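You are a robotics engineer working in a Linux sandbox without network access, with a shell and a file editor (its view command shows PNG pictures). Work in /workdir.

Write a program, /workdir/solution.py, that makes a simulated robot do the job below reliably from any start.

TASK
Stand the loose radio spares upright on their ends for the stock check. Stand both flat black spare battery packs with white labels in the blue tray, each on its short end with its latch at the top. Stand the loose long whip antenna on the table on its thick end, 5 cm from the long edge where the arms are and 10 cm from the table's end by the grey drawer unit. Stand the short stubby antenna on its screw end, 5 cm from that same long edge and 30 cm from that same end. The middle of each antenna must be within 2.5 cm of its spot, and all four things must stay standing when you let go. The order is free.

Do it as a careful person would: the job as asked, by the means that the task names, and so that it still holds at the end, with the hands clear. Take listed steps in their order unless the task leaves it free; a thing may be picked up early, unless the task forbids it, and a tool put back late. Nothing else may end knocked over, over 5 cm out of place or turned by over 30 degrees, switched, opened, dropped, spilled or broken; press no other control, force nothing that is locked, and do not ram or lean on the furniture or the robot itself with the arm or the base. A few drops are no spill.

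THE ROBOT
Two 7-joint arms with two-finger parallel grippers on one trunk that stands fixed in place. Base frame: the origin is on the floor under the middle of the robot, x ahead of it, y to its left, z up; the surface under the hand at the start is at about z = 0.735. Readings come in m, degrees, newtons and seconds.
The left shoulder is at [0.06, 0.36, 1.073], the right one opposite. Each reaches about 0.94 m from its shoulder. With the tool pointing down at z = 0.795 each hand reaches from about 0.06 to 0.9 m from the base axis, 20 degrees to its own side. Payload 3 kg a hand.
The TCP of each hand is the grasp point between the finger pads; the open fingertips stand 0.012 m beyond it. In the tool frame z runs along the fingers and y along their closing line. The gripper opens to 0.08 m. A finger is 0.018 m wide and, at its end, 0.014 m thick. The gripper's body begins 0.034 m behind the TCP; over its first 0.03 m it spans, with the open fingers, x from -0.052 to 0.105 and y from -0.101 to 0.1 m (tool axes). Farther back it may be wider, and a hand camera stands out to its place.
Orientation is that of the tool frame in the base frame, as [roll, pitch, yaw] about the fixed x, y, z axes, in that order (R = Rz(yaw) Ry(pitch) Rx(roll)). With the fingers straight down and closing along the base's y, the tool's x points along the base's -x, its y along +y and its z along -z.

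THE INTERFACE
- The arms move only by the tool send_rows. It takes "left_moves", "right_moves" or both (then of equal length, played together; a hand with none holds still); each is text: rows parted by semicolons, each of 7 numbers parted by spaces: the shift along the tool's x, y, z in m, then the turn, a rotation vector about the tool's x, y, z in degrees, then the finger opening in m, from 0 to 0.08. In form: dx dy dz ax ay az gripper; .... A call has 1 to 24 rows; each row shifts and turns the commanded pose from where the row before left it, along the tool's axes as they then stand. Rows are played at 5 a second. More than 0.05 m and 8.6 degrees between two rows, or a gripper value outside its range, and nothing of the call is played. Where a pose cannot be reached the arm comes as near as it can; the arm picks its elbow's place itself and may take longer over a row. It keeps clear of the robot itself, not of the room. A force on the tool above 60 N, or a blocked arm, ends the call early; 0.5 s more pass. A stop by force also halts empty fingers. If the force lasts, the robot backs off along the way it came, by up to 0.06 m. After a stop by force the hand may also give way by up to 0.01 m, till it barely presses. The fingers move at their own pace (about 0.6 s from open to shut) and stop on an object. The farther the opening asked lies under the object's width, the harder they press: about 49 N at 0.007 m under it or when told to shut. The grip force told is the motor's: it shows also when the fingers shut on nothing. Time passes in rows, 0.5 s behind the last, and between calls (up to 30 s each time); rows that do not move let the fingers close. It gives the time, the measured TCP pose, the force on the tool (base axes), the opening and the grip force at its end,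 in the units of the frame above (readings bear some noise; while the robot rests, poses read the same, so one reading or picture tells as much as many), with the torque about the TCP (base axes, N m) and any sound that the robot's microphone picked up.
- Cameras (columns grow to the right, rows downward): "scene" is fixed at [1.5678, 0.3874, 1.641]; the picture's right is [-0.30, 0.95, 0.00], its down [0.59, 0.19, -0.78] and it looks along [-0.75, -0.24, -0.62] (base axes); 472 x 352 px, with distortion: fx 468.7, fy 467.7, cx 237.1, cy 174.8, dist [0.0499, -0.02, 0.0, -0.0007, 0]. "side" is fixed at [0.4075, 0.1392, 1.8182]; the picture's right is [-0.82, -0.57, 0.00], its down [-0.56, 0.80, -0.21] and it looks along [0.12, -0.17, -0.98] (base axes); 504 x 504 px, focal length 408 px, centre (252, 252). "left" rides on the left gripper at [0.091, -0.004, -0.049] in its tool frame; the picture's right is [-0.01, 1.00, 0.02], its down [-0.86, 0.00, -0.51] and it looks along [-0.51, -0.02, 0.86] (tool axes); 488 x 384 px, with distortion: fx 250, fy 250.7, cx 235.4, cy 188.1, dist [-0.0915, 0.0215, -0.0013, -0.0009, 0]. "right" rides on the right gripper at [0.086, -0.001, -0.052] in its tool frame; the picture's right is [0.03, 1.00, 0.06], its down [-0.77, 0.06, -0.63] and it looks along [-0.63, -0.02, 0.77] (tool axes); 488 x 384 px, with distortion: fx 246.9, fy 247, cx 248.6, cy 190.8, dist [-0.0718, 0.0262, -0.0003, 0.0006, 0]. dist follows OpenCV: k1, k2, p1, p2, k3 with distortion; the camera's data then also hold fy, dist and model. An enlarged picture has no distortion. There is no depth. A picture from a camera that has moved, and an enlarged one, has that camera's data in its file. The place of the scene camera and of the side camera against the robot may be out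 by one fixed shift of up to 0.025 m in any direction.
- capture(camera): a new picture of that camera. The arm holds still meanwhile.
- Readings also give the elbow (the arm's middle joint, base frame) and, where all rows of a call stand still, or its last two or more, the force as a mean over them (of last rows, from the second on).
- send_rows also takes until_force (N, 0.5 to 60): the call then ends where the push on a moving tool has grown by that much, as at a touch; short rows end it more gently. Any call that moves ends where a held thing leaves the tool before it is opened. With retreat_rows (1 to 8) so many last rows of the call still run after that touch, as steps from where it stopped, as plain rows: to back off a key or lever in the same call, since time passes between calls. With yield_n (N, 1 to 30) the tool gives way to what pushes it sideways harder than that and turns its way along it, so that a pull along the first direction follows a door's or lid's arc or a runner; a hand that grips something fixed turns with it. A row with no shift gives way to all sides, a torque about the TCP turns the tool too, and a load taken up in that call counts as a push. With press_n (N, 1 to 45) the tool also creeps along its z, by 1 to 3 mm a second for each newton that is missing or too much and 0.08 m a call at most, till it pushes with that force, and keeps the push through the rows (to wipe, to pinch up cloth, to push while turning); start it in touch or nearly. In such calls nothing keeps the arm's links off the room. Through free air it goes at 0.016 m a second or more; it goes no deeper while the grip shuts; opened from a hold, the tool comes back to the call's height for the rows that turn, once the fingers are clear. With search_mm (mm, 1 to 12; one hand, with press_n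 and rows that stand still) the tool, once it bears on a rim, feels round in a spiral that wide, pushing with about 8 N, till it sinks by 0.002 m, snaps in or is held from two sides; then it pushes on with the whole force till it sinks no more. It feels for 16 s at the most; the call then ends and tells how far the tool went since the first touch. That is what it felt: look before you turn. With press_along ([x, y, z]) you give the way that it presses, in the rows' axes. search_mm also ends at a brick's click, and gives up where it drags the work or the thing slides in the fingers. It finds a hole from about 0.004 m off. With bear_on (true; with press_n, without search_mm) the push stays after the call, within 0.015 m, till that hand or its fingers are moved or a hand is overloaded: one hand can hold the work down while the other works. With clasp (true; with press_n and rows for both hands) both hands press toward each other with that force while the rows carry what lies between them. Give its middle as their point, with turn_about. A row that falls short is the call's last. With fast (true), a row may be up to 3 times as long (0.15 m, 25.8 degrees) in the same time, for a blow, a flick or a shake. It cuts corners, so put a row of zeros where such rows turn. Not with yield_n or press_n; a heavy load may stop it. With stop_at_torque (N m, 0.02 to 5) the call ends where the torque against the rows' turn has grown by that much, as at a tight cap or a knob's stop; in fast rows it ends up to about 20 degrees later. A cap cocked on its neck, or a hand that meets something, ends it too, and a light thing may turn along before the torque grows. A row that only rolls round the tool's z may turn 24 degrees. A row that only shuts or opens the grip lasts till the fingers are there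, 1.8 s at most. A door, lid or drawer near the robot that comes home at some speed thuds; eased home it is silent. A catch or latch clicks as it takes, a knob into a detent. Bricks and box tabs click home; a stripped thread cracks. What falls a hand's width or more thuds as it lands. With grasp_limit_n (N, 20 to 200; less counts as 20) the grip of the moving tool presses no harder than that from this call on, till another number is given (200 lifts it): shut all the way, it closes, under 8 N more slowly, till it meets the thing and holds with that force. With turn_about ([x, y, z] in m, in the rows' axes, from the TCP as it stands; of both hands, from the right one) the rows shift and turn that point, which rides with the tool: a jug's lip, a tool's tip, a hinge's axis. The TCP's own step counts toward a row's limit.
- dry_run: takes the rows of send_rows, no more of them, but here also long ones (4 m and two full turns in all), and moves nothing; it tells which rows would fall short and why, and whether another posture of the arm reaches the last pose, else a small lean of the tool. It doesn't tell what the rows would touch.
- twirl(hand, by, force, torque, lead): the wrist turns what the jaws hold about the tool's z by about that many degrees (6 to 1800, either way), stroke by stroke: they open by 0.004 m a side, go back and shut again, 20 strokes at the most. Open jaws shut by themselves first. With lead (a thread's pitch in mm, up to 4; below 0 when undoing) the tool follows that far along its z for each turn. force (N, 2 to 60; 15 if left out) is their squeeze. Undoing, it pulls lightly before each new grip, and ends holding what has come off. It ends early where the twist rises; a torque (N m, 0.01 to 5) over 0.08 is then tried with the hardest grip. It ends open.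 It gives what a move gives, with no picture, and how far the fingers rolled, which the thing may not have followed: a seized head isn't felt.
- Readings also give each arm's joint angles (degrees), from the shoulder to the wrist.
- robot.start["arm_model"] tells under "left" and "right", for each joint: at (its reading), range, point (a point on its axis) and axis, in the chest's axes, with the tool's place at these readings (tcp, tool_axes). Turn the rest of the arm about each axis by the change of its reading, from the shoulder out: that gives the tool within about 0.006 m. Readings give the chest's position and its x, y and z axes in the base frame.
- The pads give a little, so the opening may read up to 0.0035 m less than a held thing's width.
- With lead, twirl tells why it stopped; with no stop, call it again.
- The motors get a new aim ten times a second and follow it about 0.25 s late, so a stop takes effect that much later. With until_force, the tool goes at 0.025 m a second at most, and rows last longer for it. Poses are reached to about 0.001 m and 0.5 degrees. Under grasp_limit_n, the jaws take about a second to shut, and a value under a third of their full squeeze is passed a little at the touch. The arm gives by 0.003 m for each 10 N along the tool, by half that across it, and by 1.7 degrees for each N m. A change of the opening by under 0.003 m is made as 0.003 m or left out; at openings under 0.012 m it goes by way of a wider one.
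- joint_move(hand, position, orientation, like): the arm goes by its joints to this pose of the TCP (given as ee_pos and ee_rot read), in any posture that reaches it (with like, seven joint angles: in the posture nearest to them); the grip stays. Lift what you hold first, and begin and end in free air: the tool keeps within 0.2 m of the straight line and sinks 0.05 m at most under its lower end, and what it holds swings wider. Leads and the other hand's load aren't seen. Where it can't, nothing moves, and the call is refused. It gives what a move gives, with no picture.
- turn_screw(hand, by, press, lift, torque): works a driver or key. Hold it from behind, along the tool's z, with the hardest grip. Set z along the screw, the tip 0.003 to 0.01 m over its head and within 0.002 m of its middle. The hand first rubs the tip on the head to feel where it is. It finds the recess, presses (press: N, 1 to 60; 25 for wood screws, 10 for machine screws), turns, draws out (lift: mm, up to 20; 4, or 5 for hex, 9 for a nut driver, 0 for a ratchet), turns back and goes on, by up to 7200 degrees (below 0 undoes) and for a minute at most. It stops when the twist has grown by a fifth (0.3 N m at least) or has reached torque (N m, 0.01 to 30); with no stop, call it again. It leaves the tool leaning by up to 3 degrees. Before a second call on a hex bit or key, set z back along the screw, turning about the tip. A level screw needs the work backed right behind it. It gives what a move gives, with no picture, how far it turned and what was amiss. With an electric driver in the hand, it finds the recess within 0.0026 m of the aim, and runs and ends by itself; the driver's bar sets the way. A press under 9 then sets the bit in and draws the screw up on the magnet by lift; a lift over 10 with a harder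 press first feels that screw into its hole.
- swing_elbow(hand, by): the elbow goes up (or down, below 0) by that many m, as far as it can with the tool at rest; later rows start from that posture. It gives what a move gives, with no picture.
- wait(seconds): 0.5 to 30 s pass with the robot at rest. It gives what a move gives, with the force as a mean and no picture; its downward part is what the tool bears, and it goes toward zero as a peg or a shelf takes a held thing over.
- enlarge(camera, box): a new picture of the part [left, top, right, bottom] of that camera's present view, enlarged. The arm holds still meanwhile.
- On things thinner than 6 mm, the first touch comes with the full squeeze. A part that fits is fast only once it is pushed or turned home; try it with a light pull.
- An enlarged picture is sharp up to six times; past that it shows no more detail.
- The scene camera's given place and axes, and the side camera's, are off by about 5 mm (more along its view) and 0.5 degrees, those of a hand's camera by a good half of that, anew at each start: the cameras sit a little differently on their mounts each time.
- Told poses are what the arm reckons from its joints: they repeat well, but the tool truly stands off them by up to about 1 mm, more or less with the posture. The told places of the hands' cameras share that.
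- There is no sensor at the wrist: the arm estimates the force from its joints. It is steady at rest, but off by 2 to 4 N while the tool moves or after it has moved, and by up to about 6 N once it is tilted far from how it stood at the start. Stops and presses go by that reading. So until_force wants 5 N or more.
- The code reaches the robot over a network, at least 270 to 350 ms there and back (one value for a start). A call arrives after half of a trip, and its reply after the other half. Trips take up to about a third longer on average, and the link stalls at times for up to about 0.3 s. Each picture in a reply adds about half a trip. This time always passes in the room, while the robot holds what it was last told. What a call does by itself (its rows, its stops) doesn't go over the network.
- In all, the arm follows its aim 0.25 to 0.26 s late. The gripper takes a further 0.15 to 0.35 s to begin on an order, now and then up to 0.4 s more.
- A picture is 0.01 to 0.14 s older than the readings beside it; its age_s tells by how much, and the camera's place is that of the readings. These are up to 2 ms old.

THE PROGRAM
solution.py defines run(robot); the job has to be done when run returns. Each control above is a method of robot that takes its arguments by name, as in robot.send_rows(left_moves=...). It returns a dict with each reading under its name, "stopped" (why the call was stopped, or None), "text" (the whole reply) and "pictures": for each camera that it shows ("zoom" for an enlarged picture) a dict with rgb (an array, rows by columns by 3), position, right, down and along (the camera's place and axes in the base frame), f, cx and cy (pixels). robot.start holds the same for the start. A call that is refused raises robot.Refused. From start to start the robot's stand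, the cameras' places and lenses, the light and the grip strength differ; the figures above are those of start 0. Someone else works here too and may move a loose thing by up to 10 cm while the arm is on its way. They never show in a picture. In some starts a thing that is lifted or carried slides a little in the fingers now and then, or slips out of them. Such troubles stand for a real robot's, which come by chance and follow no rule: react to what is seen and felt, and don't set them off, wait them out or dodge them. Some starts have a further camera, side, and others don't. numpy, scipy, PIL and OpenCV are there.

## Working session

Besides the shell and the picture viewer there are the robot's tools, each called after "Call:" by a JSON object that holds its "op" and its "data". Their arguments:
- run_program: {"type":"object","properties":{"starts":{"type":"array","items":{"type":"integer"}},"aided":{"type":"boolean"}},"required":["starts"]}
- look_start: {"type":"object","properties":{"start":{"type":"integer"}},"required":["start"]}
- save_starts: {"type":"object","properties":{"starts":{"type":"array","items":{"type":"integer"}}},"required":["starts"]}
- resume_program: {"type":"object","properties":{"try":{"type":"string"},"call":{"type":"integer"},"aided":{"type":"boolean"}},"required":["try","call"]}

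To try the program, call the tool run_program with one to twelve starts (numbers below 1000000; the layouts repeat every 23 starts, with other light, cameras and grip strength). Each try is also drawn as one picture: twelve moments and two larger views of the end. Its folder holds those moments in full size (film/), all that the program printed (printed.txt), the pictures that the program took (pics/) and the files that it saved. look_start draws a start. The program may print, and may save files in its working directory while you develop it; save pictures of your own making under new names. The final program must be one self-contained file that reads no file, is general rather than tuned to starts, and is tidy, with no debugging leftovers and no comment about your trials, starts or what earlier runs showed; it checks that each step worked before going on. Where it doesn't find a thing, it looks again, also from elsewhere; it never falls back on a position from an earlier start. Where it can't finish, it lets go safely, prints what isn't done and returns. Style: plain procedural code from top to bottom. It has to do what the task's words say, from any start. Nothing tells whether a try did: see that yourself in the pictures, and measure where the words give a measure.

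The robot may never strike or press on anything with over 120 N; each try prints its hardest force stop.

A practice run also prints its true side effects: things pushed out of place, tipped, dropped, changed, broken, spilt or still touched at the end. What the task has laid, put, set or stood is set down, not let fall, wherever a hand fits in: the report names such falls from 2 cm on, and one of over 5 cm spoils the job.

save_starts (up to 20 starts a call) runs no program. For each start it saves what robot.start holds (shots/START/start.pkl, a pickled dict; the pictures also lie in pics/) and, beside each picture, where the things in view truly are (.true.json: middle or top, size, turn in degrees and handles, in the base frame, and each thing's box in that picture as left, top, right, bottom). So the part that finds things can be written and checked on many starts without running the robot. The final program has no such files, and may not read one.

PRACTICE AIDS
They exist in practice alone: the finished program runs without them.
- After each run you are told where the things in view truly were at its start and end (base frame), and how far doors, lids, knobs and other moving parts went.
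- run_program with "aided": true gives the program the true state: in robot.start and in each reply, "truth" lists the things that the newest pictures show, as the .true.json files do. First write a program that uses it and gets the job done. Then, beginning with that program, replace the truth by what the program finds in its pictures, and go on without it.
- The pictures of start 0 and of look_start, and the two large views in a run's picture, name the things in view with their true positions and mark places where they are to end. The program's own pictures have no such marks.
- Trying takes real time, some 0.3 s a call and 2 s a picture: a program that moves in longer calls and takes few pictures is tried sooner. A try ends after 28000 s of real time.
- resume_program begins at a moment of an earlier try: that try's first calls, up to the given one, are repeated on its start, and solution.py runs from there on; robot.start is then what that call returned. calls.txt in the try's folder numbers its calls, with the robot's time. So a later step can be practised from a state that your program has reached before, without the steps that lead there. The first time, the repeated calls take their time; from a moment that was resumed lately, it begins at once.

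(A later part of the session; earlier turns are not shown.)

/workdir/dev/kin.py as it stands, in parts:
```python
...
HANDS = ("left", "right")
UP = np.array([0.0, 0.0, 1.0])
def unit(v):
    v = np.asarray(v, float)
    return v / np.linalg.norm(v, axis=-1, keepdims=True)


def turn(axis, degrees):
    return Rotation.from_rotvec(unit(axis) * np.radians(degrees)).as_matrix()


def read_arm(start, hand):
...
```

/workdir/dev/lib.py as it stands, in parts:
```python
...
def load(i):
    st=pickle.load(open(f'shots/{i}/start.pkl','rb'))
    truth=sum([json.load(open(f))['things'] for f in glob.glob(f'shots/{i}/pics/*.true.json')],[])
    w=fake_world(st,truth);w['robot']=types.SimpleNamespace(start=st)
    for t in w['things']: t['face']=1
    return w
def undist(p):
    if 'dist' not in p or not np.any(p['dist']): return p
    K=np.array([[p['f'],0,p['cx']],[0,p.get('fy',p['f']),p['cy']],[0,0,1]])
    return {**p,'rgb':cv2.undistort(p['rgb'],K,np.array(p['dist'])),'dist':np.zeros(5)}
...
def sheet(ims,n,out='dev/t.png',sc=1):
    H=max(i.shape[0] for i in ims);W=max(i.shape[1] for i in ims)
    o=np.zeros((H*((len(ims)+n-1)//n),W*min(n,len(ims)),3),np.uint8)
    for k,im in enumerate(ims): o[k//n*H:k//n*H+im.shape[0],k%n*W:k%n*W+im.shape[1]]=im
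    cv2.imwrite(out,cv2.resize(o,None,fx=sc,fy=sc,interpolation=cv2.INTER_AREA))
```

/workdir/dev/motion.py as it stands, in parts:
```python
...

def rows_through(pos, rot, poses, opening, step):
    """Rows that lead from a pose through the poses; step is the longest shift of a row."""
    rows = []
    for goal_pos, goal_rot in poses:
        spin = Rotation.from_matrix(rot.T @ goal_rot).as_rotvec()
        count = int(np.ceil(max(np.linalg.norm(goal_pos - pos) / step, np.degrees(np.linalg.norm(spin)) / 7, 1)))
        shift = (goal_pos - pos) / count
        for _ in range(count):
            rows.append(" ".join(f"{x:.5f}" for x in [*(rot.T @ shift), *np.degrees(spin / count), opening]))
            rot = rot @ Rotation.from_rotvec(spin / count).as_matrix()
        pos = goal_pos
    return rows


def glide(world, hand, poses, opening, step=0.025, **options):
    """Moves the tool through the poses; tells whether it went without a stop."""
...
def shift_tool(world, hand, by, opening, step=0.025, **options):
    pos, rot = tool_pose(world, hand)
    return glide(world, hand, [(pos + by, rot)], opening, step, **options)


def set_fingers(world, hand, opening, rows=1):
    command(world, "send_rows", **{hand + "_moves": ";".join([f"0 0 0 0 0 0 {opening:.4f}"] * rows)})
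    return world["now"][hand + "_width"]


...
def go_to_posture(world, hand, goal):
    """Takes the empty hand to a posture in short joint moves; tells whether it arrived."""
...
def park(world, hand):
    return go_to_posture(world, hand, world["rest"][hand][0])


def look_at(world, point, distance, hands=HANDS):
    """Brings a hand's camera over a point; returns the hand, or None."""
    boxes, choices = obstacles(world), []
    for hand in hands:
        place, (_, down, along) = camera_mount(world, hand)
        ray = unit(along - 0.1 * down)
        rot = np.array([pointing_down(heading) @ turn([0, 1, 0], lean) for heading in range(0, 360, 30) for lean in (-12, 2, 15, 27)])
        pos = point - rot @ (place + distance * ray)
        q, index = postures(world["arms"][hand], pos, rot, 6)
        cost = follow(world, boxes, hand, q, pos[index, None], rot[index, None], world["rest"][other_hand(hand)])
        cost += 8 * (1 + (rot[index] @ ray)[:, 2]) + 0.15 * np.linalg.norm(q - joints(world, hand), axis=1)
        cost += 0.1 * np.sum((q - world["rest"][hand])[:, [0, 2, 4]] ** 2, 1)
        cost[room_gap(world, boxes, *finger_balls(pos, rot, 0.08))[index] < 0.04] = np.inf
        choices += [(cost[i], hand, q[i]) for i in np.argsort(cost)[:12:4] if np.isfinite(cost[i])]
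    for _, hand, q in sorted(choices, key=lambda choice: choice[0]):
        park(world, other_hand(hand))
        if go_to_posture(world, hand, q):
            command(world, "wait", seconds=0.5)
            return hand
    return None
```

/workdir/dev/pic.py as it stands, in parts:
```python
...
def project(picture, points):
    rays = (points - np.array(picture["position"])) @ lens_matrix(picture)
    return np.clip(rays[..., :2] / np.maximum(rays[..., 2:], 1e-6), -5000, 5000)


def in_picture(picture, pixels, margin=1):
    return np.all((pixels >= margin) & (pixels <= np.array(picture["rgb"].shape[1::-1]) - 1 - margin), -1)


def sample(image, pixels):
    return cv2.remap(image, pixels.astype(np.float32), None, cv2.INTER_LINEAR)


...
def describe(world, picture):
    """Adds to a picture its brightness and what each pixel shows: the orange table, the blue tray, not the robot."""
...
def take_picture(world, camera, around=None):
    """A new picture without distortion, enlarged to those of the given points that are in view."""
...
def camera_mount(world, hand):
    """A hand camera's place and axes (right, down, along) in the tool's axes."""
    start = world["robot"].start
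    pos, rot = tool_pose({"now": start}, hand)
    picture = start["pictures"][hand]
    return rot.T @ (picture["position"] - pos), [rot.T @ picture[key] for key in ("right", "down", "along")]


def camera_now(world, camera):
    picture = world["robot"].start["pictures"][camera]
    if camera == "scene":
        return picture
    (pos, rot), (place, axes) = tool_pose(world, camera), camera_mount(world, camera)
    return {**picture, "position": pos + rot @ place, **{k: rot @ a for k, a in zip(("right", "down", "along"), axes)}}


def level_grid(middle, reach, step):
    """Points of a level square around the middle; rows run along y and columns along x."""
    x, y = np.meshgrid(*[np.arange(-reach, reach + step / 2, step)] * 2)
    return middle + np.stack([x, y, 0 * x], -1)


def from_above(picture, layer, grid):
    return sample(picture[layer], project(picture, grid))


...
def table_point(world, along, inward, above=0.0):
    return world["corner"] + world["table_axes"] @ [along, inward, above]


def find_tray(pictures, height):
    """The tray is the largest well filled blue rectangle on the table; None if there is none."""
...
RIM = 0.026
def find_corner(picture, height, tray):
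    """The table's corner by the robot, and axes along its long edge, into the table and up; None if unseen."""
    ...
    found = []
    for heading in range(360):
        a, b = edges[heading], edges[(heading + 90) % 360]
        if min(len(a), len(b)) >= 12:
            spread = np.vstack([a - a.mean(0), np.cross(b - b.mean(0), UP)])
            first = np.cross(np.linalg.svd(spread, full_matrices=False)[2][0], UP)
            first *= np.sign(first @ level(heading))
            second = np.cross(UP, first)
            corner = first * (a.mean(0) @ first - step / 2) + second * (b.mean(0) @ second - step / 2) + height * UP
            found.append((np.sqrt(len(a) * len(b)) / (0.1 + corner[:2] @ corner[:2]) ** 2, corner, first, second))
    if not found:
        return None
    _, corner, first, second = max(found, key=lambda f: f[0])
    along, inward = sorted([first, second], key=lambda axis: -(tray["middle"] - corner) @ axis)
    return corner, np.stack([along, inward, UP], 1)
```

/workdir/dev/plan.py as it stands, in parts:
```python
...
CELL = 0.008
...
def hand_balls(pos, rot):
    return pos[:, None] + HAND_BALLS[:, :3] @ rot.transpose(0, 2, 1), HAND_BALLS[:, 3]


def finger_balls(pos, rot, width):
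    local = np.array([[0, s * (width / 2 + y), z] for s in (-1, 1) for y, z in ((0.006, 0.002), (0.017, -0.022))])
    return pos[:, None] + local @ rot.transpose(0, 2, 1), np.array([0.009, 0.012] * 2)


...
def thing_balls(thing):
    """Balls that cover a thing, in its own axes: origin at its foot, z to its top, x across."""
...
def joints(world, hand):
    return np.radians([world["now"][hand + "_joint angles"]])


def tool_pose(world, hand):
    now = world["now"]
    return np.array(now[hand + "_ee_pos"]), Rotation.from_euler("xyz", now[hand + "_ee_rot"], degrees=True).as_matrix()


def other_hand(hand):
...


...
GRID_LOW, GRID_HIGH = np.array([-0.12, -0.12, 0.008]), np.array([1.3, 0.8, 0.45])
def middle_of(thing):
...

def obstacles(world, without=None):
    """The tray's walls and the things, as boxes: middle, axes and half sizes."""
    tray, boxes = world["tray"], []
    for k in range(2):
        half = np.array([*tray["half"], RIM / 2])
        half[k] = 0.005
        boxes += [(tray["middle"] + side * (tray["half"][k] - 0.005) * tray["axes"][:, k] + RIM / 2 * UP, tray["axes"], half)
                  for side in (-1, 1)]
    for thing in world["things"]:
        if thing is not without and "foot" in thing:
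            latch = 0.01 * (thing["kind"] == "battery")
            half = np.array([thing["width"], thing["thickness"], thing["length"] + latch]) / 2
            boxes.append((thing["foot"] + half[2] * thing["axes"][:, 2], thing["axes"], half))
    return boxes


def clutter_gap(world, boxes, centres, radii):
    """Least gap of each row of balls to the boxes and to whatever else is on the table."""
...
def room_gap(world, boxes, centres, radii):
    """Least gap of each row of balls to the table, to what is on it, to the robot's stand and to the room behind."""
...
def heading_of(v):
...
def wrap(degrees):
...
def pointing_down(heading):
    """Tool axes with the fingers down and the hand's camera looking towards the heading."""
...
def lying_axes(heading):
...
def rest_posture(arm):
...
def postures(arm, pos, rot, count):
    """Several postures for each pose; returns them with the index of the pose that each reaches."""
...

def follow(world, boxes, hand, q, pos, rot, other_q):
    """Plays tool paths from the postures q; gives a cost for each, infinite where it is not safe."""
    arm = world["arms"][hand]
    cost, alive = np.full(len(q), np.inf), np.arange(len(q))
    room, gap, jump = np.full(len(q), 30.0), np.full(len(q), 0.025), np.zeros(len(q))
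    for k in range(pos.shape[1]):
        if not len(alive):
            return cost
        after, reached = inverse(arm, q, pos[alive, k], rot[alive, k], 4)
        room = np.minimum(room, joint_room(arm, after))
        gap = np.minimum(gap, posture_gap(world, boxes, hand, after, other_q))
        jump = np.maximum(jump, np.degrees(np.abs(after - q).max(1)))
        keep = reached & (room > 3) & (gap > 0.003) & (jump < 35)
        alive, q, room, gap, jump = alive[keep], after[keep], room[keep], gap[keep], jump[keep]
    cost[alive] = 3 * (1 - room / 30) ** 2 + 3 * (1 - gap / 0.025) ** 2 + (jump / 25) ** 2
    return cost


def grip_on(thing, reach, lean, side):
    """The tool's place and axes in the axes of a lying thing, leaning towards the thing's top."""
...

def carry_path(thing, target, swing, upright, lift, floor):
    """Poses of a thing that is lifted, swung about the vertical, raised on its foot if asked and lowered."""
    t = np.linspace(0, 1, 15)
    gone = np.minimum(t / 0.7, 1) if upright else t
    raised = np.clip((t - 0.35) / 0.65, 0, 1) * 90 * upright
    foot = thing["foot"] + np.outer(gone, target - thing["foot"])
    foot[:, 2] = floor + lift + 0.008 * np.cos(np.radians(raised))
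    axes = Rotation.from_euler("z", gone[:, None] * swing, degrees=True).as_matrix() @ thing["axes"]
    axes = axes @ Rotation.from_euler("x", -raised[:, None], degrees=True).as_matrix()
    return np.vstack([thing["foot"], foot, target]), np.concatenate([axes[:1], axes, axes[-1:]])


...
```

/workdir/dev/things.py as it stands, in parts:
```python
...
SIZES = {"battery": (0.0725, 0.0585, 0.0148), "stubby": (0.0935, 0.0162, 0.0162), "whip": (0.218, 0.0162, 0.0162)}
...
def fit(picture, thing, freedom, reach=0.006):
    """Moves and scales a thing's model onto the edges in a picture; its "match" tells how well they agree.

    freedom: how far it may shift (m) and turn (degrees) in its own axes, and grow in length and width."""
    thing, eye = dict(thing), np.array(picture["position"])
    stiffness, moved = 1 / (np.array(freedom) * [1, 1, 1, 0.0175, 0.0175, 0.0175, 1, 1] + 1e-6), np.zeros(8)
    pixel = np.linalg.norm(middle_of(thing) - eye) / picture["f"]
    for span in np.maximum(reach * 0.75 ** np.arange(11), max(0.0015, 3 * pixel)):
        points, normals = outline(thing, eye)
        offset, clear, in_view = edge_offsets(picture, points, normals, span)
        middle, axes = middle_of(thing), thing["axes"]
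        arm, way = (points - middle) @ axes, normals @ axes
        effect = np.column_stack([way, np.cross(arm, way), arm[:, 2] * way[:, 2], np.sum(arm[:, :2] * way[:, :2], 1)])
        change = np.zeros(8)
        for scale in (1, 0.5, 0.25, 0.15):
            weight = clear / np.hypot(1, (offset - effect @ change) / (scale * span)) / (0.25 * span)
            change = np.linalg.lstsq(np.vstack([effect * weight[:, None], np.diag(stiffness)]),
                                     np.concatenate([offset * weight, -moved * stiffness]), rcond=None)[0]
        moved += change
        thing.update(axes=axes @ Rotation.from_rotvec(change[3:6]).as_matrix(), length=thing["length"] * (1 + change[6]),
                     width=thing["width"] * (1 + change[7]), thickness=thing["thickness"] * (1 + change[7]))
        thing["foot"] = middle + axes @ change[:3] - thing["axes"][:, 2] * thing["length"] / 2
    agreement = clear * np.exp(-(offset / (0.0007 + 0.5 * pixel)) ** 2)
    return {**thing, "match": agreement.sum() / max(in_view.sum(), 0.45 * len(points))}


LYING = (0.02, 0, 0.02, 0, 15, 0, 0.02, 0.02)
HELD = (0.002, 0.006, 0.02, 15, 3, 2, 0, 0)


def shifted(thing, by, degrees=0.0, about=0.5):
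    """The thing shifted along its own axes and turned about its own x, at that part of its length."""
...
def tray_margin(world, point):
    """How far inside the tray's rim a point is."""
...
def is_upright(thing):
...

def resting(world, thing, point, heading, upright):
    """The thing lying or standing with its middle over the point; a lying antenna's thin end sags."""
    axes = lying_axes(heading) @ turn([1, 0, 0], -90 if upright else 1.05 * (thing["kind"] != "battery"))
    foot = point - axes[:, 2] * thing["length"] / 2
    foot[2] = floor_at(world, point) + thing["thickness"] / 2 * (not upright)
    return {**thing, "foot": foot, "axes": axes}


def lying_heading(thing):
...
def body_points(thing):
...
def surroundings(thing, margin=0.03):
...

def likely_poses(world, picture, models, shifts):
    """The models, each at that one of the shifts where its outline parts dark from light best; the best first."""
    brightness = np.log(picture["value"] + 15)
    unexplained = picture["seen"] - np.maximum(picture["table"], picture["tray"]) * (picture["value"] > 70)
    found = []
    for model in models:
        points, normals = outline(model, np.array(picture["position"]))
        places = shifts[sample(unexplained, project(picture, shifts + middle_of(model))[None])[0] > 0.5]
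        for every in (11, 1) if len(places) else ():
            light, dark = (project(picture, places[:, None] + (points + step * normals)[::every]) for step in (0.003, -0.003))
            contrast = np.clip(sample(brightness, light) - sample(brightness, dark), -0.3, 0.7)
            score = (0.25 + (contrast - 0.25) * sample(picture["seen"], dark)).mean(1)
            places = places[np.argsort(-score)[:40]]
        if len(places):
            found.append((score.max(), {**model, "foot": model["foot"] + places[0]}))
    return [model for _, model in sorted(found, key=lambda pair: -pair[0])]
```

```bash
cd /workdir && cp dev/plan.py dev/plan_old.py && cp dev/motion.py dev/motion_old.py && python3 - <<'E'
s=open('dev/plan.py').read()
s=s.replace('if thing is not without and "foot" in thing:','if thing is not without and thing["found"]:')
a=s.index('def carry_path')
s=s[:a]+'''def carry_path(thing, target, swing, upright, height):
    """Poses of a thing that is lifted, swung about the vertical, raised on its foot if asked and lowered."""
    t = np.linspace(0, 1, 15)
    gone = np.minimum(t / 0.7, 1) if upright else t
    raised = 90 * np.maximum(np.clip((t - 0.35) / 0.65, 0, 1) * upright, is_upright(thing))
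    flat = Rotation.from_euler("z", gone[:, None] * swing, degrees=True).as_matrix() @ lying_axes(lying_heading(thing))
    to_pivot = flat[:, :, 2] * 0.4 * thing["length"] * (not is_upright(thing))
    foot = np.outer(1 - gone, thing["foot"] + to_pivot[0]) + np.outer(gone, target + to_pivot[-1]) - to_pivot
    foot[:, 2] = height + 0.008 * np.cos(np.radians(raised))
    axes = flat @ Rotation.from_euler("x", -raised[:, None], degrees=True).as_matrix()
    return np.vstack([thing["foot"], foot, target]), np.concatenate([thing["axes"][None], axes, axes[-1:]])


def make_move(world, thing, style, target, swing, upright, cost):
    """A move holds the thing's path and the tool's: near the thing, at it, along the carry, and away again."""
    by_tray = max(tray_margin(world, middle_of(thing)), tray_margin(world, target)) > -0.05
    foot, axes = carry_path(thing, target, swing, upright, world["corner"][2] + (0.04 if by_tray else 0.026))
    grip = grip_on(thing, *style)
    pos, rot = foot + axes @ grip[0], axes @ grip[1]
    before = -0.06 * rot[0, :, 2] if is_upright(thing) else 0.07 * UP
    after = -0.06 * rot[-1, :, 2] if upright else 0.04 * UP
    return {"thing": dict(thing), "style": style, "target": target, "swing": swing, "upright": upright, "cost": cost,
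            "foot": foot, "axes": axes, "rot": np.concatenate([rot[:1], rot, rot[-1:], rot[-1:]]),
            "pos": np.vstack([pos[0] + before, pos, pos[-1] + after, pos[-1] + after + 0.03 * UP])}


def opening_for(thing):
    return 0.08 if thing["kind"] == "battery" else 0.042


def hand_costs(world, boxes, thing, moves, margin):
    """What each move costs in room for the hand and in nearness to the table's edge; infinite if it does not fit."""
    pos, rot, foot, axes = (np.array([move[key] for move in moves]) for key in ("pos", "rot", "foot", "axes"))
    ends, count = [0, 1, -3, -2], len(moves)
    body = room_gap(world, boxes, *hand_balls(pos.reshape(-1, 3), rot.reshape(-1, 3, 3))).reshape(count, -1).min(1)
    fingers = finger_balls(pos[:, ends].reshape(-1, 3), rot[:, ends].reshape(-1, 3, 3), opening_for(thing))
    fingers = clutter_gap(world, boxes, *fingers).reshape(count, -1).min(1)
    carried = foot[:, 4:, None] + thing_balls(thing) @ axes[:, 4:].transpose(0, 1, 3, 2)
    gap = np.minimum.reduce([body, fingers + 0.004, clutter_gap(world, boxes, carried.reshape(count, -1, 3), 0.006)])
    fallen = foot[:, 4:] + np.cross(axes[:, 4:, :, 0], UP) * 0.4 * thing["length"]
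    inside = ((fallen - world["corner"]) @ world["table_axes"])[:, :, :2].min((1, 2))
    return np.where(gap > margin, 2 * np.maximum(1 - gap / 0.012, 0) + 25 * np.maximum(0.07 - inside, 0), np.inf)


def rank_moves(world, thing, moves, most):
    """Those of the most promising moves that an arm can make, each with its hand and first posture, the best first."""
    boxes = obstacles(world, thing)
    costs = np.concatenate([hand_costs(world, boxes, thing, moves[k:k + 200], 0.004) for k in range(0, len(moves), 200)])
    costs += [move["cost"] for move in moves]
    chosen = [k for k in np.argsort(costs + 4 * world["random"].random(len(moves)))[:most] if np.isfinite(costs[k])]
    pos, rot = (np.array([moves[k][key] for k in chosen]) for key in ("pos", "rot"))
    ranked = []
    for hand in HANDS if chosen else ():
        q, index = postures(world["arms"][hand], pos[:, 0], rot[:, 0], 10)
        cost = follow(world, boxes, hand, q, pos[index], rot[index], world["rest"][other_hand(hand)])
        cost += costs[chosen][index] + 0.1 * np.sum((q - world["rest"][hand])[:, [0, 2, 4]] ** 2, 1)
        for posture, last_rot in world["failed"][hand]:
            cost += 3 * ((np.abs(q - posture).max(1) < 0.4) & (np.abs(rot[index, -1] - last_rot).max((1, 2)) < 0.3))
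        ranked += [dict(moves[chosen[i]], hand=hand, posture=p, cost=c) for i, p, c in zip(index, q, cost) if np.isfinite(c)]
    return sorted(ranked, key=lambda move: move["cost"])


STANDING_GRIPS = {"battery": [(reach, lean) for reach in (0.62, 0.78) for lean in (25, 35, 45)],
                  "stubby": [(reach, lean) for reach in (0.55, 0.7) for lean in (0, 15, 30, 42)],
                  "whip": [(reach, lean) for reach in (0.33, 0.45) for lean in (0, 12, 24)]}
SPOTS = {"whip": (0.1, 0.05), "stubby": (0.3, 0.05)}


def targets_for(world, thing):
    """Places where a thing may stand, each with a cost; the far half of the tray is filled first."""
    if thing["kind"] in SPOTS:
        return [(table_point(world, *SPOTS[thing["kind"]]), 0)]
    tray = world["tray"]
    places = [tray["middle"] + tray["axes"] @ [*(tray["half"] * [along, across]), 0.003]
              for along in (-0.55, -0.3, 0, 0.3, 0.55) for across in (-0.25, 0, 0.25)]
    taken = [middle_of(other) for other in world["things"]
             if other is not thing and other["found"] and tray_margin(world, middle_of(other)) > 0]
    along, inward = ((places - tray["middle"]) @ world["table_axes"]).T[:2]
    if taken:
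        costs = 60 * np.maximum(0.11 - cdist(np.array(places)[:, :2], np.array(taken)[:, :2]).min(1), 0)
    else:
        costs = 20 * np.maximum(0.04 - along, 0)
    return list(zip(places, costs + 20 * np.abs(inward - 0.005)))


def standing_moves(world, thing, targets, swings, sides=(1, -1)):
    return [make_move(world, thing, (reach, lean, side), target, swing, True, cost + 0.002 * abs(swing) + 1.5 * (side < 0))
            for reach, lean in STANDING_GRIPS[thing["kind"]] for side in sides for target, cost in targets for swing in swings]


def laying_moves(world, thing, laid):
    swing = wrap(lying_heading(laid) - lying_heading(thing))
    return [make_move(world, thing, (reach, lean, side), laid["foot"], swing, False, abs(lean) / 30 + 3 * abs(reach - 0.45))
            for reach in (0.3, 0.45, 0.6) for lean in (0, -15, -30, 15, 30) for side in (1, -1)]


def plan_move(world, thing, most):
    """The move that stands a thing up, or else one that lays it where that is easier; None if there is neither."""
    targets, middle = targets_for(world, thing), middle_of(thing)
    poses = [thing]
    if is_upright(thing):
        turns = (0, 180) if thing["kind"] == "battery" else range(0, 360, 45)
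        poses = [resting(world, {**thing, "face": thing["face"] * (-1 if by else 1)}, middle, lying_heading(thing) + by, True)
                 for by in turns]
    moves = [move for pose in poses for move in standing_moves(world, pose, targets, range(-180, 180, 30))]
    best = rank_moves(world, thing, moves, most)[:1]
    least = best[0]["cost"] if best else np.inf
    if least > 3 and not is_upright(thing):
        places = [resting(world, thing, table_point(world, along, inward), heading, False) for heading in range(0, 360, 30)
                  for along, inward in ((0.14, 0.16), (0.22, 0.11), (0.35, 0.1), (0.43, 0.16), (0.5, 0.1))]
        moves = [move for laid in places for move in standing_moves(world, laid, targets, [0], [1])]
        tried = []
        for later in rank_moves(world, thing, moves, 2 * most):
            if later["cost"] + 2 > least or len(tried) > most / 10:
                break
            if not any(np.allclose(later["foot"][0], foot) for foot in tried):
                tried.append(later["foot"][0])
                first = rank_moves(world, thing, laying_moves(world, thing, later["thing"]), most // 8)[:1]
                if first and 2 + max(first[0]["cost"], later["cost"]) < least:
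                    best, least = first, 2 + max(first[0]["cost"], later["cost"])
    return best[0] if best else None
'''
open('dev/plan.py','w').write(s)

s=open('dev/motion.py').read()
s=s.replace('''def rows_through(pos, rot, poses, opening, step):
    """Rows that lead from a pose through the poses; step is the longest shift of a row."""''','''def rows_through(pos, rot, poses, opening, step, degrees=7):
    """Rows that lead from a pose through the poses; none shifts by more than step or turns by more than degrees."""''').replace("np.degrees(np.linalg.norm(spin)) / 7, 1","np.degrees(np.linalg.norm(spin)) / degrees, 1")
s=s.replace('''def set_fingers(''','''def touch_down(world, hand, depth, opening):
    """Lowers the tool slowly till it bears on something, and feels again to be sure; tells whether it does."""
    lowest, last = tool_pose(world, hand)[0][2] - depth, np.inf
    for _ in range(5):
        height = tool_pose(world, hand)[0][2]
        if last - height < 0.001:
            return True
        if shift_tool(world, hand, (lowest - height) * UP, opening, 0.0008, until_force=6):
            return False
        last = height
        lowest = min(lowest, tool_pose(world, hand)[0][2] - 0.005)
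    return True


def set_fingers(''')
a=s.index('def look_at')
s=s[:a]+'''def reach_for(world, pos, rot, costs, busy=None):
    """Brings a hand to the start of the cheapest of some tool paths; returns it, or None. A busy hand stays put."""
    boxes, choices = obstacles(world), []
    costs = np.where(room_gap(world, boxes, *finger_balls(pos[:, 0], rot[:, 0], 0.08)) > 0.04, costs, np.inf)
    for hand in [other_hand(busy)] if busy else HANDS:
        q, index = postures(world["arms"][hand], pos[:, 0], rot[:, 0], 5)
        other_q = joints(world, busy) if busy else world["rest"][other_hand(hand)]
        cost = costs[index] + 3 * follow(world, boxes, hand, q, pos[index], rot[index], other_q)
        cost += 0.15 * np.linalg.norm(q - joints(world, hand), axis=1) + 0.1 * np.sum((q - world["rest"][hand])[:, [0, 2, 4]] ** 2, 1)
        choices += [(cost[i], hand, q[i]) for i in np.argsort(cost)[:24:8] if np.isfinite(cost[i])]
    for _, hand, q in sorted(choices, key=lambda choice: choice[0]):
        if not busy:
            park(world, other_hand(hand))
        if go_to_posture(world, hand, q):
            set_fingers(world, hand, 0.08)
            return hand
    return None


def look_at(world, point, distance, slant, headings=range(0, 360, 30), busy=None):
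    """Aims a hand's camera at a point, at least slant degrees off straight down; returns the hand, or None."""
    place = np.mean([camera_mount(world, hand)[0] for hand in HANDS], 0)
    _, down, along = np.mean([camera_mount(world, hand)[1] for hand in HANDS], 0)
    ray = unit(along - 0.1 * down)
    heading, more, farther = np.reshape(np.meshgrid(headings, (0, 13, 26), (1, 1.25, 1.6)), (3, -1))
    rot = np.array([pointing_down(h) @ turn([0, 1, 0], np.degrees(np.arccos(ray[2])) - slant - m) for h, m in zip(heading, more)])
    pos = point - rot @ place - (rot @ ray) * distance * farther[:, None]
    return reach_for(world, pos[:, None], rot[:, None], (more / 25) ** 2 + 3 * (farther - 1), busy)
'''
open('dev/motion.py','w').write(s)

s=open('dev/pic.py').read()
s=s.replace("first * (a.mean(0) @ first - step / 2) + second * (b.mean(0) @ second - step / 2)","first * (a.mean(0) @ first) + second * (b.mean(0) @ second)")
open('dev/pic.py','w').write(s)

s=open('dev/things.py').read()
s=s.replace('''    agreement = clear * np.exp(-(offset / (0.0007 + 0.5 * pixel)) ** 2)
    return {**thing, "match": agreement.sum() / max(in_view.sum(), 0.45 * len(points))}''','''    agreement = clear * np.exp(-(offset / (0.0007 + 0.5 * pixel)) ** 2)
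    fair_size = np.allclose([thing["length"], thing["width"]], SIZES[thing["kind"]][:2], rtol=0.15)
    return {**thing, "match": fair_size * agreement.sum() / (8 + max(in_view.sum(), 0.5 * len(points)))}''')
s=s.replace('''HELD = (0.002, 0.006, 0.02, 15, 3, 2, 0, 0)
''','''LEANING = (0.02, 0.02, 0.02, 20, 15, 20, 0, 0)
STANDING = (0.02, 0.02, 0.001, 0, 0, 15, 0.02, 0.02)
HELD = (0.002, 0.006, 0.02, 15, 3, 2, 0, 0)
SLID = (0.002, 0.001, 0.02, 0, 3, 0, 0, 0)
SIDEWAYS = (0.01, 0.02, 0.02, 15, 0, 0, 0.01, 0.02)
''')
s=s.replace("def likely_poses(world, picture,","def likely_poses(picture,")
s+='''

def best_of(fits):
    return max(fits, key=lambda thing: thing["match"], default={"match": 0})


def settle(world, picture, thing):
    """Fits a thing that rests about where it is said to; if it lies, either way round, and a battery also aslant."""
    middle, heading = middle_of(thing), lying_heading(thing)
    if is_upright(thing):
        return fit(picture, resting(world, thing, middle, heading, True), STANDING)
    best = best_of(fit(picture, resting(world, thing, middle, heading + by, False), LYING) for by in (0, 180))
    if thing["kind"] == "battery" and best["match"] < 0.8:
        aslant = best_of(fit(picture, fit(picture, model, LEANING), LEANING, 0.003)
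                         for model in (thing, resting(world, thing, middle, heading + 180, False)))
        if aslant["axes"][2, 1] < 0.994 and aslant["match"] > best["match"] + 0.08:
            return aslant
    return best


def pick_out(world, picture, thing, point, reach):
    """The best fitting pose of a thing on the table within reach of a point, where no other thing is."""
    places = level_grid(point, reach, 0.004).reshape(-1, 3)
    along, inward, _ = ((places - world["corner"]) @ world["table_axes"]).T
    places = places[(along > 0) & (inward > 0) & (inward < WORK_DEPTH)]
    taken = np.concatenate([np.zeros((1, 3))] + [body_points(other) for other in world["things"] if other is not thing and other["found"]])
    places = places[cdist(places[:, :2], taken[:, :2]).min(1) > 0.011]
    flat = thing["kind"] == "battery"
    models = [resting(world, {**thing, "face": face}, point, heading, False)
              for heading in np.arange(0, 360, 0.6 / thing["length"]) for face in ((1, -1) if flat else (1,))]
    models += [resting(world, thing, point, heading, True) for heading in range(0, 360, 12 if flat else 360)]
    fits = [settle(world, picture, model) for model in likely_poses(picture, models, places - point)[:6]] if len(places) else []
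    return best_of(pose for pose in fits if cdist([middle_of(pose)[:2]], taken[:, :2]).min() > 0.01)


def look_for(world, hand, thing, point=None):
    """Looks for a thing with a hand's camera as it stands: around a point, or else first where it is expected."""
    best = {"match": 0}
    if point is None:
        point, best = middle_of(thing), settle(world, take_picture(world, hand, surroundings(thing)), thing)
    if best["match"] < 0.72:
        rough = pick_out(world, take_picture(world, hand), thing, point, 0.2)
        if rough["match"] > 0.4:
            best = best_of([best, settle(world, take_picture(world, hand, surroundings(rough)), rough)])
    thing.update({**best, "found": True} if best["match"] > 0.55 else {"found": False})
    return thing["found"]


def find(world, thing):
    """Looks for a thing from several sides: where it was last, then all along the table."""
    views = [(None, 0.28, 30), (None, 0.3, 0), (None, 0.35, 45)] if "foot" in thing else []
    views += [(table_point(world, along, 0.2), 0.36, slant) for slant in (0, 35) for along in (0.15, 0.4, 0.65, 0.9)]
    for point, distance, slant in views:
        hand = look_at(world, middle_of(thing) if point is None else point, distance, slant)
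        if hand and look_for(world, hand, thing, point):
            return True
    return False


def still_there(world, hand, thing):
    """Whether the hand's camera sees no bare table or tray where the thing should be."""
    picture = take_picture(world, hand)
    bare = cv2.erode(np.maximum(picture["table"], picture["tray"]) * (picture["value"] > 70), np.ones((7, 7)))
    return sample(bare, project(picture, body_points(thing))[None]).sum() < 0.1 * len(body_points(thing))
'''
open('dev/things.py','w').write(s)
E
cat > dev/survey.py <<'E'


# ---------------------------------------------------------------- surveying the table

WORK_DEPTH, LOW_THINGS = 0.48, 0.14


def grid_cells():
    return np.stack(np.meshgrid(*[np.arange(a, b, CELL, dtype=np.float32) for a, b in zip(GRID_LOW, GRID_HIGH)], indexing="ij"), -1)


def map_clutter(world, pictures):
    """Maps the free room over the front of the table: low down, only what a camera has looked through."""
    cells, tray = grid_cells(), world["tray"]
    along, inward, above = np.moveaxis(cells, 3, 0)
    front = (inward < WORK_DEPTH) & (along < (tray["middle"] - world["corner"]) @ world["table_axes"][:, 0] + 0.22)
    free = (along < 0.012) | (inward < 0.012) | (above > 0.43) | front & (above > LOW_THINGS)
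    points = world["corner"] + cells[front & ~free] @ world["table_axes"].T
    clear = np.zeros(len(points), bool)
    for picture in pictures:
        pixels = project(picture, points)
        inside = in_picture(picture, pixels)
        column, row = np.round(pixels[inside]).astype(int).T
        clear[inside] |= cv2.erode(picture["table"], np.ones((3, 3)))[row, column] > 0.5
    for middle, axes, half in [(tray["middle"], tray["axes"], [*tray["half"], RIM])] + obstacles(world) if pictures else []:
        clear |= np.all(np.abs((points - middle) @ axes) < np.add(half, 0.005), 1)
    free[front & ~free] = clear
    taken = ndimage.binary_opening(~np.logical_or.accumulate(free, 2), np.ones((3, 3, 1)))
    world["clutter"] = ndimage.distance_transform_edt(~taken) * CELL


def place_table(world, height):
    """Finds the table and the tray roughly with a fixed camera, moving the hands aside if need be."""
    for _ in range(3):
        for camera in sorted(set(world["robot"].start["pictures"]) - set(HANDS)):
            picture = take_picture(world, camera)
            world["tray"] = find_tray([picture], height)
            corner = world["tray"] and find_corner(picture, height, world["tray"])
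            if corner:
                world["corner"], world["table_axes"] = corner
                map_clutter(world, [])
                return True
        for hand, side in zip(HANDS, (1, -1)):
            shift_tool(world, hand, np.array([0, 0.1 * side, 0.1]), 0.08, until_force=15)
    return False


def measure_table(world):
    """Touches a bare spot for the table's height, and finds its corner with a hand's camera."""
    hand = look_at(world, table_point(world, 0.16, 0.13), 0.36, 0)
    if not hand:
        return False
    picture = take_picture(world, hand)
    map_clutter(world, [picture])
    grid = level_grid(table_point(world, 0.2, 0.1), 0.15, 0.004)
    room = ndimage.distance_transform_edt(np.pad(from_above(picture, "table", grid) > 0.5, 1))[1:-1, 1:-1] * 0.004
    rot = np.array([[pointing_down(heading_of(world["table_axes"][:, 1]) + by)] * 3 for by in (0, 180, 30, -30, 150, -150)])
    pos = np.tile(grid.reshape(-1, 3)[room.argmax()] + np.outer([0.1, 0.06, 0.02], UP), (len(rot), 1, 1))
    hand = room.max() > 0.06 and reach_for(world, pos, rot, np.array([0, 0, 1, 1, 1, 1]) * 0.3)
    if not hand:
        return False
    shift_tool(world, hand, -0.17 * UP, 0.03, 0.003, until_force=7)
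    shift_tool(world, hand, 0.003 * UP, 0.03)
    touched = touch_down(world, hand, 0.012, 0.03)
    height = tool_pose(world, hand)[0][2] - 0.012
    shift_tool(world, hand, 0.1 * UP, 0.08)
    corner = touched and find_corner(picture, height, world["tray"])
    if not corner or not place_table(world, height):
        return False
    world["corner"], world["table_axes"] = corner
    map_clutter(world, [picture])
    return True


def check_tray(world):
    hand = look_at(world, world["tray"]["middle"] + 0.03 * world["table_axes"][:, 1], 0.4, 0)
    pictures = [take_picture(world, hand)] if hand else []
    world["tray"] = find_tray(pictures, world["corner"][2]) or world["tray"]
    return pictures


def survey(world):
    """Looks along the table for the tray, the things and the room between them."""
    outward = heading_of(-world["table_axes"][:, 1]) + np.arange(-40, 41, 20)
    views = []
    for along, inward, *how in ((0.15, 0.17, 0), (0.42, 0.2, 0), (0.45, 0.24, 25, outward)):
        hand = look_at(world, table_point(world, along, inward), 0.36, *how)
        if hand:
            views.append((table_point(world, along, inward), take_picture(world, hand)))
    views += [(world["tray"]["middle"], picture) for picture in check_tray(world)]
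    for thing in reversed(world["things"]):
        for point, picture in views:
            if not thing["found"]:
                best = pick_out(world, picture, thing, point, 0.24)
                thing.update({**best, "found": True} if best["match"] > 0.68 else {})
    map_clutter(world, [picture for _, picture in views])
E
cat > dev/job.py <<'E'


# ---------------------------------------------------------------- handling a thing

PLUMB = {"battery": 2.0, "stubby": 2.5, "whip": 1.3}


def holds(world, hand, thing):
    low, high = (0.85, 1.15) if thing["kind"] == "battery" else (0.2, 1.2)
    return low < world["now"][hand + "_width"] / thing["width"] < high


def into_tool(world, hand, thing):
    pos, rot = tool_pose(world, hand)
    return {**thing, "foot": (thing["foot"] - pos) @ rot, "axes": rot.T @ thing["axes"]}


def out_of_tool(world, hand, held):
    pos, rot = tool_pose(world, hand)
    return {**held, "foot": pos + rot @ held["foot"], "axes": rot @ held["axes"]}


def give_up(world, move):
    world["failed"][move["hand"]].append((move["posture"], move["rot"][-1]))


def approach(world, thing, move):
    """Brings the hand near the thing and fits the move to where it is seen from there; None if it no longer does."""
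    hand, planned = move["hand"], move["thing"]
    thing.update(planned)
    park(world, other_hand(hand))
    if not (go_to_posture(world, hand, move["posture"]) and glide(world, hand, [(move["pos"][0], move["rot"][0])], 0.08)):
        return give_up(world, move)
    if not look_for(world, hand, thing):
        return None
    turned = wrap(lying_heading(thing) - lying_heading(planned))
    if np.linalg.norm(middle_of(thing) - middle_of(planned)) > 0.02 or abs(turned) > 15:
        return None
    move = {**move, **make_move(world, thing, move["style"], move["target"], move["swing"] - turned, move["upright"], 0)}
    boxes = obstacles(world, thing)
    cost = follow(world, boxes, hand, joints(world, hand), move["pos"][None], move["rot"][None], joints(world, other_hand(hand)), 0)
    rows = rows_through(*tool_pose(world, hand), zip(move["pos"], move["rot"]), opening_for(thing), 1, 90)
    if (np.isinf(cost + hand_costs(world, boxes, thing, [move], 0))[0]
            or hand + " hand would fall short" in world["robot"].dry_run(**{hand + "_moves": ";".join(rows)})):
        return give_up(world, move)
    return move


def grasp(world, thing, move):
    """Closes the fingers on the thing, watching on the way that it stays put; tells whether they hold it."""
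    hand, opening, (near, at), rot = move["hand"], opening_for(thing), move["pos"][:2], move["rot"][1]
    glide(world, hand, [(near, rot)], opening)
    going = glide(world, hand, [(at + 0.4 * (near - at), rot)], opening, 0.005, until_force=10) and still_there(world, hand, thing)
    if going:
        going = glide(world, hand, [(at + 0.004 * UP * (not is_upright(thing)), rot)], opening, 0.003, until_force=8)
        if not going:
            give_up(world, move)
    if going and not is_upright(thing) and not shift_tool(world, hand, -0.009 * UP, opening, 0.0008, until_force=6):
        shift_tool(world, hand, 0.001 * UP, opening)
    if going and still_there(world, hand, thing):
        set_fingers(world, hand, 0, 2)
        if holds(world, hand, thing):
            return True
        set_fingers(world, hand, opening)
    glide(world, hand, [(near, rot)], opening, 0.015)
    look_for(world, hand, thing)
    return False


def seen_in_hand(world, hand, held):
    """The held thing's pose in the tool's axes as the hand's own camera sees it; None if it is not made out."""
    expected = out_of_tool(world, hand, held)
    picture = take_picture(world, hand, surroundings(expected, 0.02))
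    best = fit(picture, expected, HELD if held["kind"] == "battery" else SLID)
    for freedom, tilts in ((SLID, [0]), (HELD, (-24, -12, 0, 12, 24))):
        if freedom is SLID or best["match"] < 0.85 * held["match"]:
            other = best_of(fit(picture, shifted(expected, slide * UP, tilt), freedom)
                            for slide in (-0.028, -0.021, -0.014, -0.007, 0, 0.007, 0.014) for tilt in tilts)
            best = other if other["match"] > best["match"] + 0.04 else best
    return {**into_tool(world, hand, best), "match": held["match"]} if best["match"] > 0.42 else None


def seen_from_side(world, hand, held):
    """A held antenna's pose with its lean towards the hand as another camera sees it; None if none can."""
    expected = out_of_tool(world, hand, held)
    middle, across = middle_of(expected), expected["axes"][:, 0]
    headings = heading_of(expected["axes"][:, 1]) + np.array([45, 65, 85, 110, -45, -65, -85, -110])
    for camera in ("scene", other_hand(hand)):
        if camera != "scene" and not look_at(world, middle, 0.42, 45, headings, hand):
            break
        if abs(unit((middle - camera_now(world, camera)["position"]) * [1, 1, 0]) @ across) < 0.6:
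            continue
        picture = take_picture(world, camera, surroundings(expected, 0.045))
        picture["seen"] = np.ones_like(picture["seen"])
        shifts = level_grid(np.zeros(3), 0.045, 0.003).reshape(-1, 3) @ [picture[key] for key in ("right", "down", "along")]
        models = [shifted(expected, 0, tilt) for tilt in np.arange(-15, 16, 2.5)]
        best = best_of(fit(picture, model, SIDEWAYS) for model in likely_poses(picture, models, shifts)[:3])
        if best["match"] > 0.5:
            tilt = -np.degrees(np.arcsin(best["axes"][:, 2] @ expected["axes"][:, 1]))
            return shifted(held, 0, tilt, -held["foot"] @ held["axes"][:, 2] / held["length"])
    return None


def stand_plumb(world, thing, move, held):
    """Sets the held thing on its foot and rights it; returns its pose in the tool once it stands so, else None."""
    hand, boxes = move["hand"], obstacles(world, thing)
    held = seen_in_hand(world, hand, held) or held
    for attempt in range(4):
        rot = move["axes"][-1] @ held["axes"].T
        pos = move["target"] - rot @ held["foot"]
        over = pos + max(tool_pose(world, hand)[0][2] - pos[2], 0.008) * UP
        if not holds(world, hand, thing) or room_gap(world, boxes, *hand_balls(pos[None], rot[None]))[0] < 0:
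            return None
        if glide(world, hand, [(over, rot)], 0, 0.005, until_force=10):
            glide(world, hand, [(pos + 0.006 * UP, rot)], 0, 0.0025, until_force=7)
        touched = holds(world, hand, thing) and touch_down(world, hand, tool_pose(world, hand)[0][2] - pos[2] + 0.012, 0)
        seen = seen_in_hand(world, hand, held)
        if touched and thing["kind"] != "battery":
            thing.update(out_of_tool(world, hand, seen or held))
            seen = seen_from_side(world, hand, seen or held) or seen
        held = seen or held
        pose = out_of_tool(world, hand, held)
        lean = np.degrees(np.arccos(min(pose["axes"][2, 2], 1)))
        if (touched and holds(world, hand, thing) and lean < PLUMB[thing["kind"]] * (1 + attempt / 4)
                and (abs(pose["foot"][2] - move["target"][2]) < 0.008 or seen and move["style"][2] < 0)):
            return held
        shift_tool(world, hand, 0.006 * UP, 0, 0.003)
    return None


def let_go(world, hand, thing, held):
    """Opens the fingers gently, draws the hand back and looks where the thing has ended."""
    thing.update(out_of_tool(world, hand, held))
    opening, (pos, rot) = opening_for(thing), tool_pose(world, hand)
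    set_fingers(world, hand, min(world["now"][hand + "_width"] + 0.008, 0.08), 3)
    set_fingers(world, hand, opening)
    back = -0.06 * rot[:, 2] if is_upright(thing) else 0.04 * UP
    glide(world, hand, [(pos + back, rot), (pos + back + 0.03 * UP, rot)], opening, 0.012)
    set_fingers(world, hand, 0.08, 3)
    look_for(world, hand, thing)


def lay_back(world, thing, move):
    """Takes a held thing back along its way and lowers it where it came from."""
    hand, (pos, rot) = move["hand"], tool_pose(world, move["hand"])
    apart = np.linalg.norm(move["pos"][2:-3] - pos, axis=1) + 0.1 * np.linalg.norm(move["rot"][2:-3] - rot, axis=(1, 2))
    way = [(move["pos"][k] + 0.012 * UP, move["rot"][k]) for k in range(2 + np.argmin(apart), 1, -1)]
    shift_tool(world, hand, max(way[0][0][2] - pos[2], 0.002) * UP, 0, 0.01)
    if glide(world, hand, way, 0, until_force=15) or holds(world, hand, thing):
        shift_tool(world, hand, -0.1 * UP, 0, 0.002, until_force=7)


def make(world, thing, move):
    """Makes a move as far as it goes; afterwards the hand is empty and the thing is where it was seen, or not found."""
    move = approach(world, thing, move)
    if not move or not grasp(world, thing, move):
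        return
    hand = move["hand"]
    if move["upright"]:
        gripped = fit(take_picture(world, hand, surroundings(thing, 0.02)), thing, STANDING if is_upright(thing) else LYING, 0.008)
        thing.update(gripped if gripped["match"] > 0.4 else {})
    held = into_tool(world, hand, thing)
    arrived = glide(world, hand, zip(move["pos"][2:-3], move["rot"][2:-3]), 0) and holds(world, hand, thing)
    if arrived and move["upright"]:
        standing = stand_plumb(world, thing, move, held)
        arrived, held = standing is not None, standing or held
    elif arrived and glide(world, hand, [(move["pos"][-3] + 0.005 * UP, move["rot"][-3])], 0, 0.003, until_force=8):
        shift_tool(world, hand, -0.012 * UP, 0, 0.001, until_force=6)
    if not arrived and holds(world, hand, thing):
        give_up(world, move)
        park(world, other_hand(hand))
        lay_back(world, thing, move)
    let_go(world, hand, thing, held)


# ---------------------------------------------------------------- the job

def is_done(world, thing):
    if not (thing["found"] and is_upright(thing)):
        return False
    if thing["kind"] == "battery":
        return tray_margin(world, thing["foot"]) > 0.01
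    return np.linalg.norm((thing["foot"] - table_point(world, *SPOTS[thing["kind"]]))[:2]) < 0.013


def stand_up(world, thing):
    """Works at a thing till it is seen standing in its place, or till that seems hopeless for now."""
    for _ in range(12):
        if not (thing["found"] or find(world, thing)) or is_done(world, thing):
            return
        move = plan_move(world, thing, 80) or plan_move(world, thing, 240)
        if not move:
            return
        make(world, thing, move)


def do_job(world):
    if not place_table(world, 0.735) or not any(measure_table(world) for _ in range(3)):
        print("The table's corner and the tray were not found.")
        return
    for _ in range(4):
        survey(world)
        for thing in world["things"]:
            stand_up(world, thing)
        check_tray(world)
        for thing in reversed(world["things"]):
            find(world, thing)
        if all(is_done(world, thing) for thing in world["things"]):
            return


def run(robot):
    names = (("battery", "a battery pack"), ("battery", "a battery pack"), ("stubby", "the stubby antenna"), ("whip", "the whip antenna"))
    arms = {hand: read_arm(robot.start, hand) for hand in HANDS}
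    world = {"robot": robot, "now": robot.start, "arms": arms, "rest": {hand: rest_posture(arms[hand]) for hand in HANDS},
             "random": np.random.default_rng(0), "failed": {hand: [] for hand in HANDS},
             "things": [{"kind": kind, "name": name, "found": False, "face": 1, **nominal_size(kind)} for kind, name in names]}
    do_job(world)
    for hand in HANDS if "clutter" in world else ():
        park(world, hand)
    for thing in world["things"]:
        if not is_done(world, thing):
            print(f"Not done: {thing['name']} is not seen standing in its place.")
E
python3 - <<'E'
s=open('/workdir/dev/things.py').read()
s=s.replace('''def resting(world''','''def nominal_size(kind):
    return dict(zip(("length", "width", "thickness"), SIZES[kind]))


def resting(world''').replace('''    axes = lying_axes(heading) @ turn([1, 0, 0], -90 if''','''    thing = {**thing, **nominal_size(thing["kind"])}
    axes = lying_axes(heading) @ turn([1, 0, 0], -90 if''')
open('/workdir/dev/things.py','w').write(s)
s=open('/workdir/dev/plan.py').read()
s=s.replace("def follow(world, boxes, hand, q, pos, rot, other_q):","def follow(world, boxes, hand, q, pos, rot, other_q, margin=1):").replace("(room > 3) & (gap > 0.003)","(room > 1 + 3 * margin) & (gap > 0.004 * margin)")
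open('/workdir/dev/plan.py','w').write(s)
s=open('/workdir/dev/pic.py').read()
s=s.replace('''    if camera == "scene":
        return picture''','''    if camera not in HANDS:
        return picture''')
open('/workdir/dev/pic.py','w').write(s)
s=open('/workdir/dev/lib.py').read()
s=s.replace("for t in w['things']: t['face']=1","for t in w['things']: t.update(face=1,found=True)\n    w.update(random=np.random.default_rng(0),failed={h:[] for h in HANDS})")
open('/workdir/dev/lib.py','w').write(s)
E
cat > dev/t_survey.py <<'E'
exec(open('dev/lib.py').read())
ims=[]
for s in (0,1,22):
    w=load(s);V=[];T=[dict(t) for t in w['things']]
    for (tag,cam,p,now),uv in zip(pickle.load(open(f'runs/009_start{s}/col.pkl','rb')),((0.14,0.15),(0.42,0.2),(0.72,0.14))):
        w['now']=now;V.append((table_point(w,*uv),describe(w,undist(p))))
    for t in w['things']: t['found']=False
    for t in reversed(w['things']):
        for k,(pt,p) in enumerate(V):
            if not t['found']:
                t0=time.time();b=pick_out(w,p,t,pt,0.24)
                print(s,t['kind'],k,'%.2f'%b['match'],b['match'] and ((middle_of(b)-w['corner'])@w['table_axes'],b['face'],round(wrap(lying_heading(b)-heading_of(w['table_axes'][:,0])))),'%.1fs'%(time.time()-t0))
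                if b['match']>0.68: t.update(b,found=True)
    print('  false:',[[round(float(pick_out(w,p,dict(t),pt,0.24)['match']),2) for pt,p in V] for t in w['things'][1:]])
    t0=time.time();map_clutter(w,[p for _,p in V]);print('  map',time.time()-t0)
    ims.append(cv2.applyColorMap(cv2.resize(np.clip((w['clutter']==0).sum(2).T*12,0,255).astype(np.uint8),None,fx=3,fy=3,interpolation=0),cv2.COLORMAP_JET))
    for t in w['things']:
        t0=time.time();m=plan_move(w,t,80);print('  plan',t['kind'],m and (m['hand'],m['style'],round(m['swing']),m['upright'],round(m['cost'],2)),'%.1fs'%(time.time()-t0));t['found']=False
sheet(ims,3)
E
python3 dev/t_survey.py
```

```text
0 whip 0 0.91 (array([0.151, 0.203, 0.006]), 1, -1) 0.5s
0 stubby 0 0.91 (array([0.321, 0.227, 0.007]), 1, -90) 0.3s
0 battery 0 0.39 (array([0.293, 0.327, 0.007]), -1, -90) 0.5s
0 battery 1 0.87 (array([0.428, 0.235, 0.007]), 1, -90) 0.7s
0 battery 0 0.39 (array([0.293, 0.327, 0.007]), -1, -90) 0.5s
0 battery 1 0.88 (array([0.528, 0.226, 0.007]), 1, -90) 0.7s
  false: [[0.38, 0.48, 0.3], [0.45, 0.47, 0.63], [0.53, 0.46, 0.5]]
  map 0.18325042724609375
  plan battery ('left', (0.45, -15, 1), -11, False, np.float64(0.76)) 4.1s
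  plan battery ('left', (0.45, -15, 1), -11, False, np.float64(0.97)) 3.7s
  plan stubby ('left', (0.3, 0, 1), -71, False, np.float64(0.68)) 1.0s
  plan whip ('left', (0.45, 0, -1), -60, True, np.float64(2.14)) 0.7s
1 whip 0 0.91 (array([0.15 , 0.196, 0.006]), 1, -1) 0.5s
1 stubby 0 0.91 (array([0.319, 0.221, 0.007]), 1, -91) 0.3s
1 battery 0 0.39 (array([0.328, 0.341, 0.023]), -1, -85) 0.5s
1 battery 1 0.86 (array([0.43 , 0.232, 0.007]), 1, -90) 0.8s
1 battery 0 0.39 (array([0.328, 0.341, 0.023]), -1, -85) 0.5s
1 battery 1 0.86 (array([0.529, 0.223, 0.007]), 1, -90) 0.8s
  false: [[0.38, 0.43, 0.42], [0.46, 0.41, 0.37], [0.46, 0.48, 0.49]]
  map 0.11963653564453125
  plan battery ('left', (0.45, 0, 1), 24, False, np.float64(0.16)) 4.3s
  plan battery ('left', (0.3, -15, 1), 24, False, np.float64(1.19)) 3.9s
  plan stubby ('right', (0.3, 0, 1), -5, False, np.float64(0.7)) 0.9s
  plan whip ('right', (0.45, 24, 1), -30, True, np.float64(2.09)) 0.3s
22 whip 0 0.91 (array([0.152, 0.207, 0.006]), 1, 0) 0.5s
22 stubby 0 0.90 (array([0.327, 0.23 , 0.007]), 1, -90) 0.3s
22 battery 0 0.44 (array([0.267, 0.323, 0.047]), -1, -143) 0.7s
22 battery 1 0.76 (array([0.441, 0.238, 0.007]), 1, -90) 1.0s
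22 battery 0 0.44 (array([0.267, 0.323, 0.047]), -1, -143) 0.7s
22 battery 1 0.79 (array([0.544, 0.226, 0.007]), 1, -90) 0.8s
  false: [[0.43, 0.48, 0.34], [0.46, 0.45, 0.68], [0.33, 0.34, 0.49]]
  map 0.12839055061340332
  plan battery ('left', (0.45, 0, 1), -15, False, np.float64(0.16)) 4.1s
  plan battery ('left', (0.45, -15, 1), -15, False, np.float64(1.18)) 4.0s
  plan stubby ('left', (0.45, -15, 1), -15, False, np.float64(0.88)) 1.0s
  plan whip ('left', (0.33, 12, -1), -60, True, np.float64(2.38)) 0.4s
```

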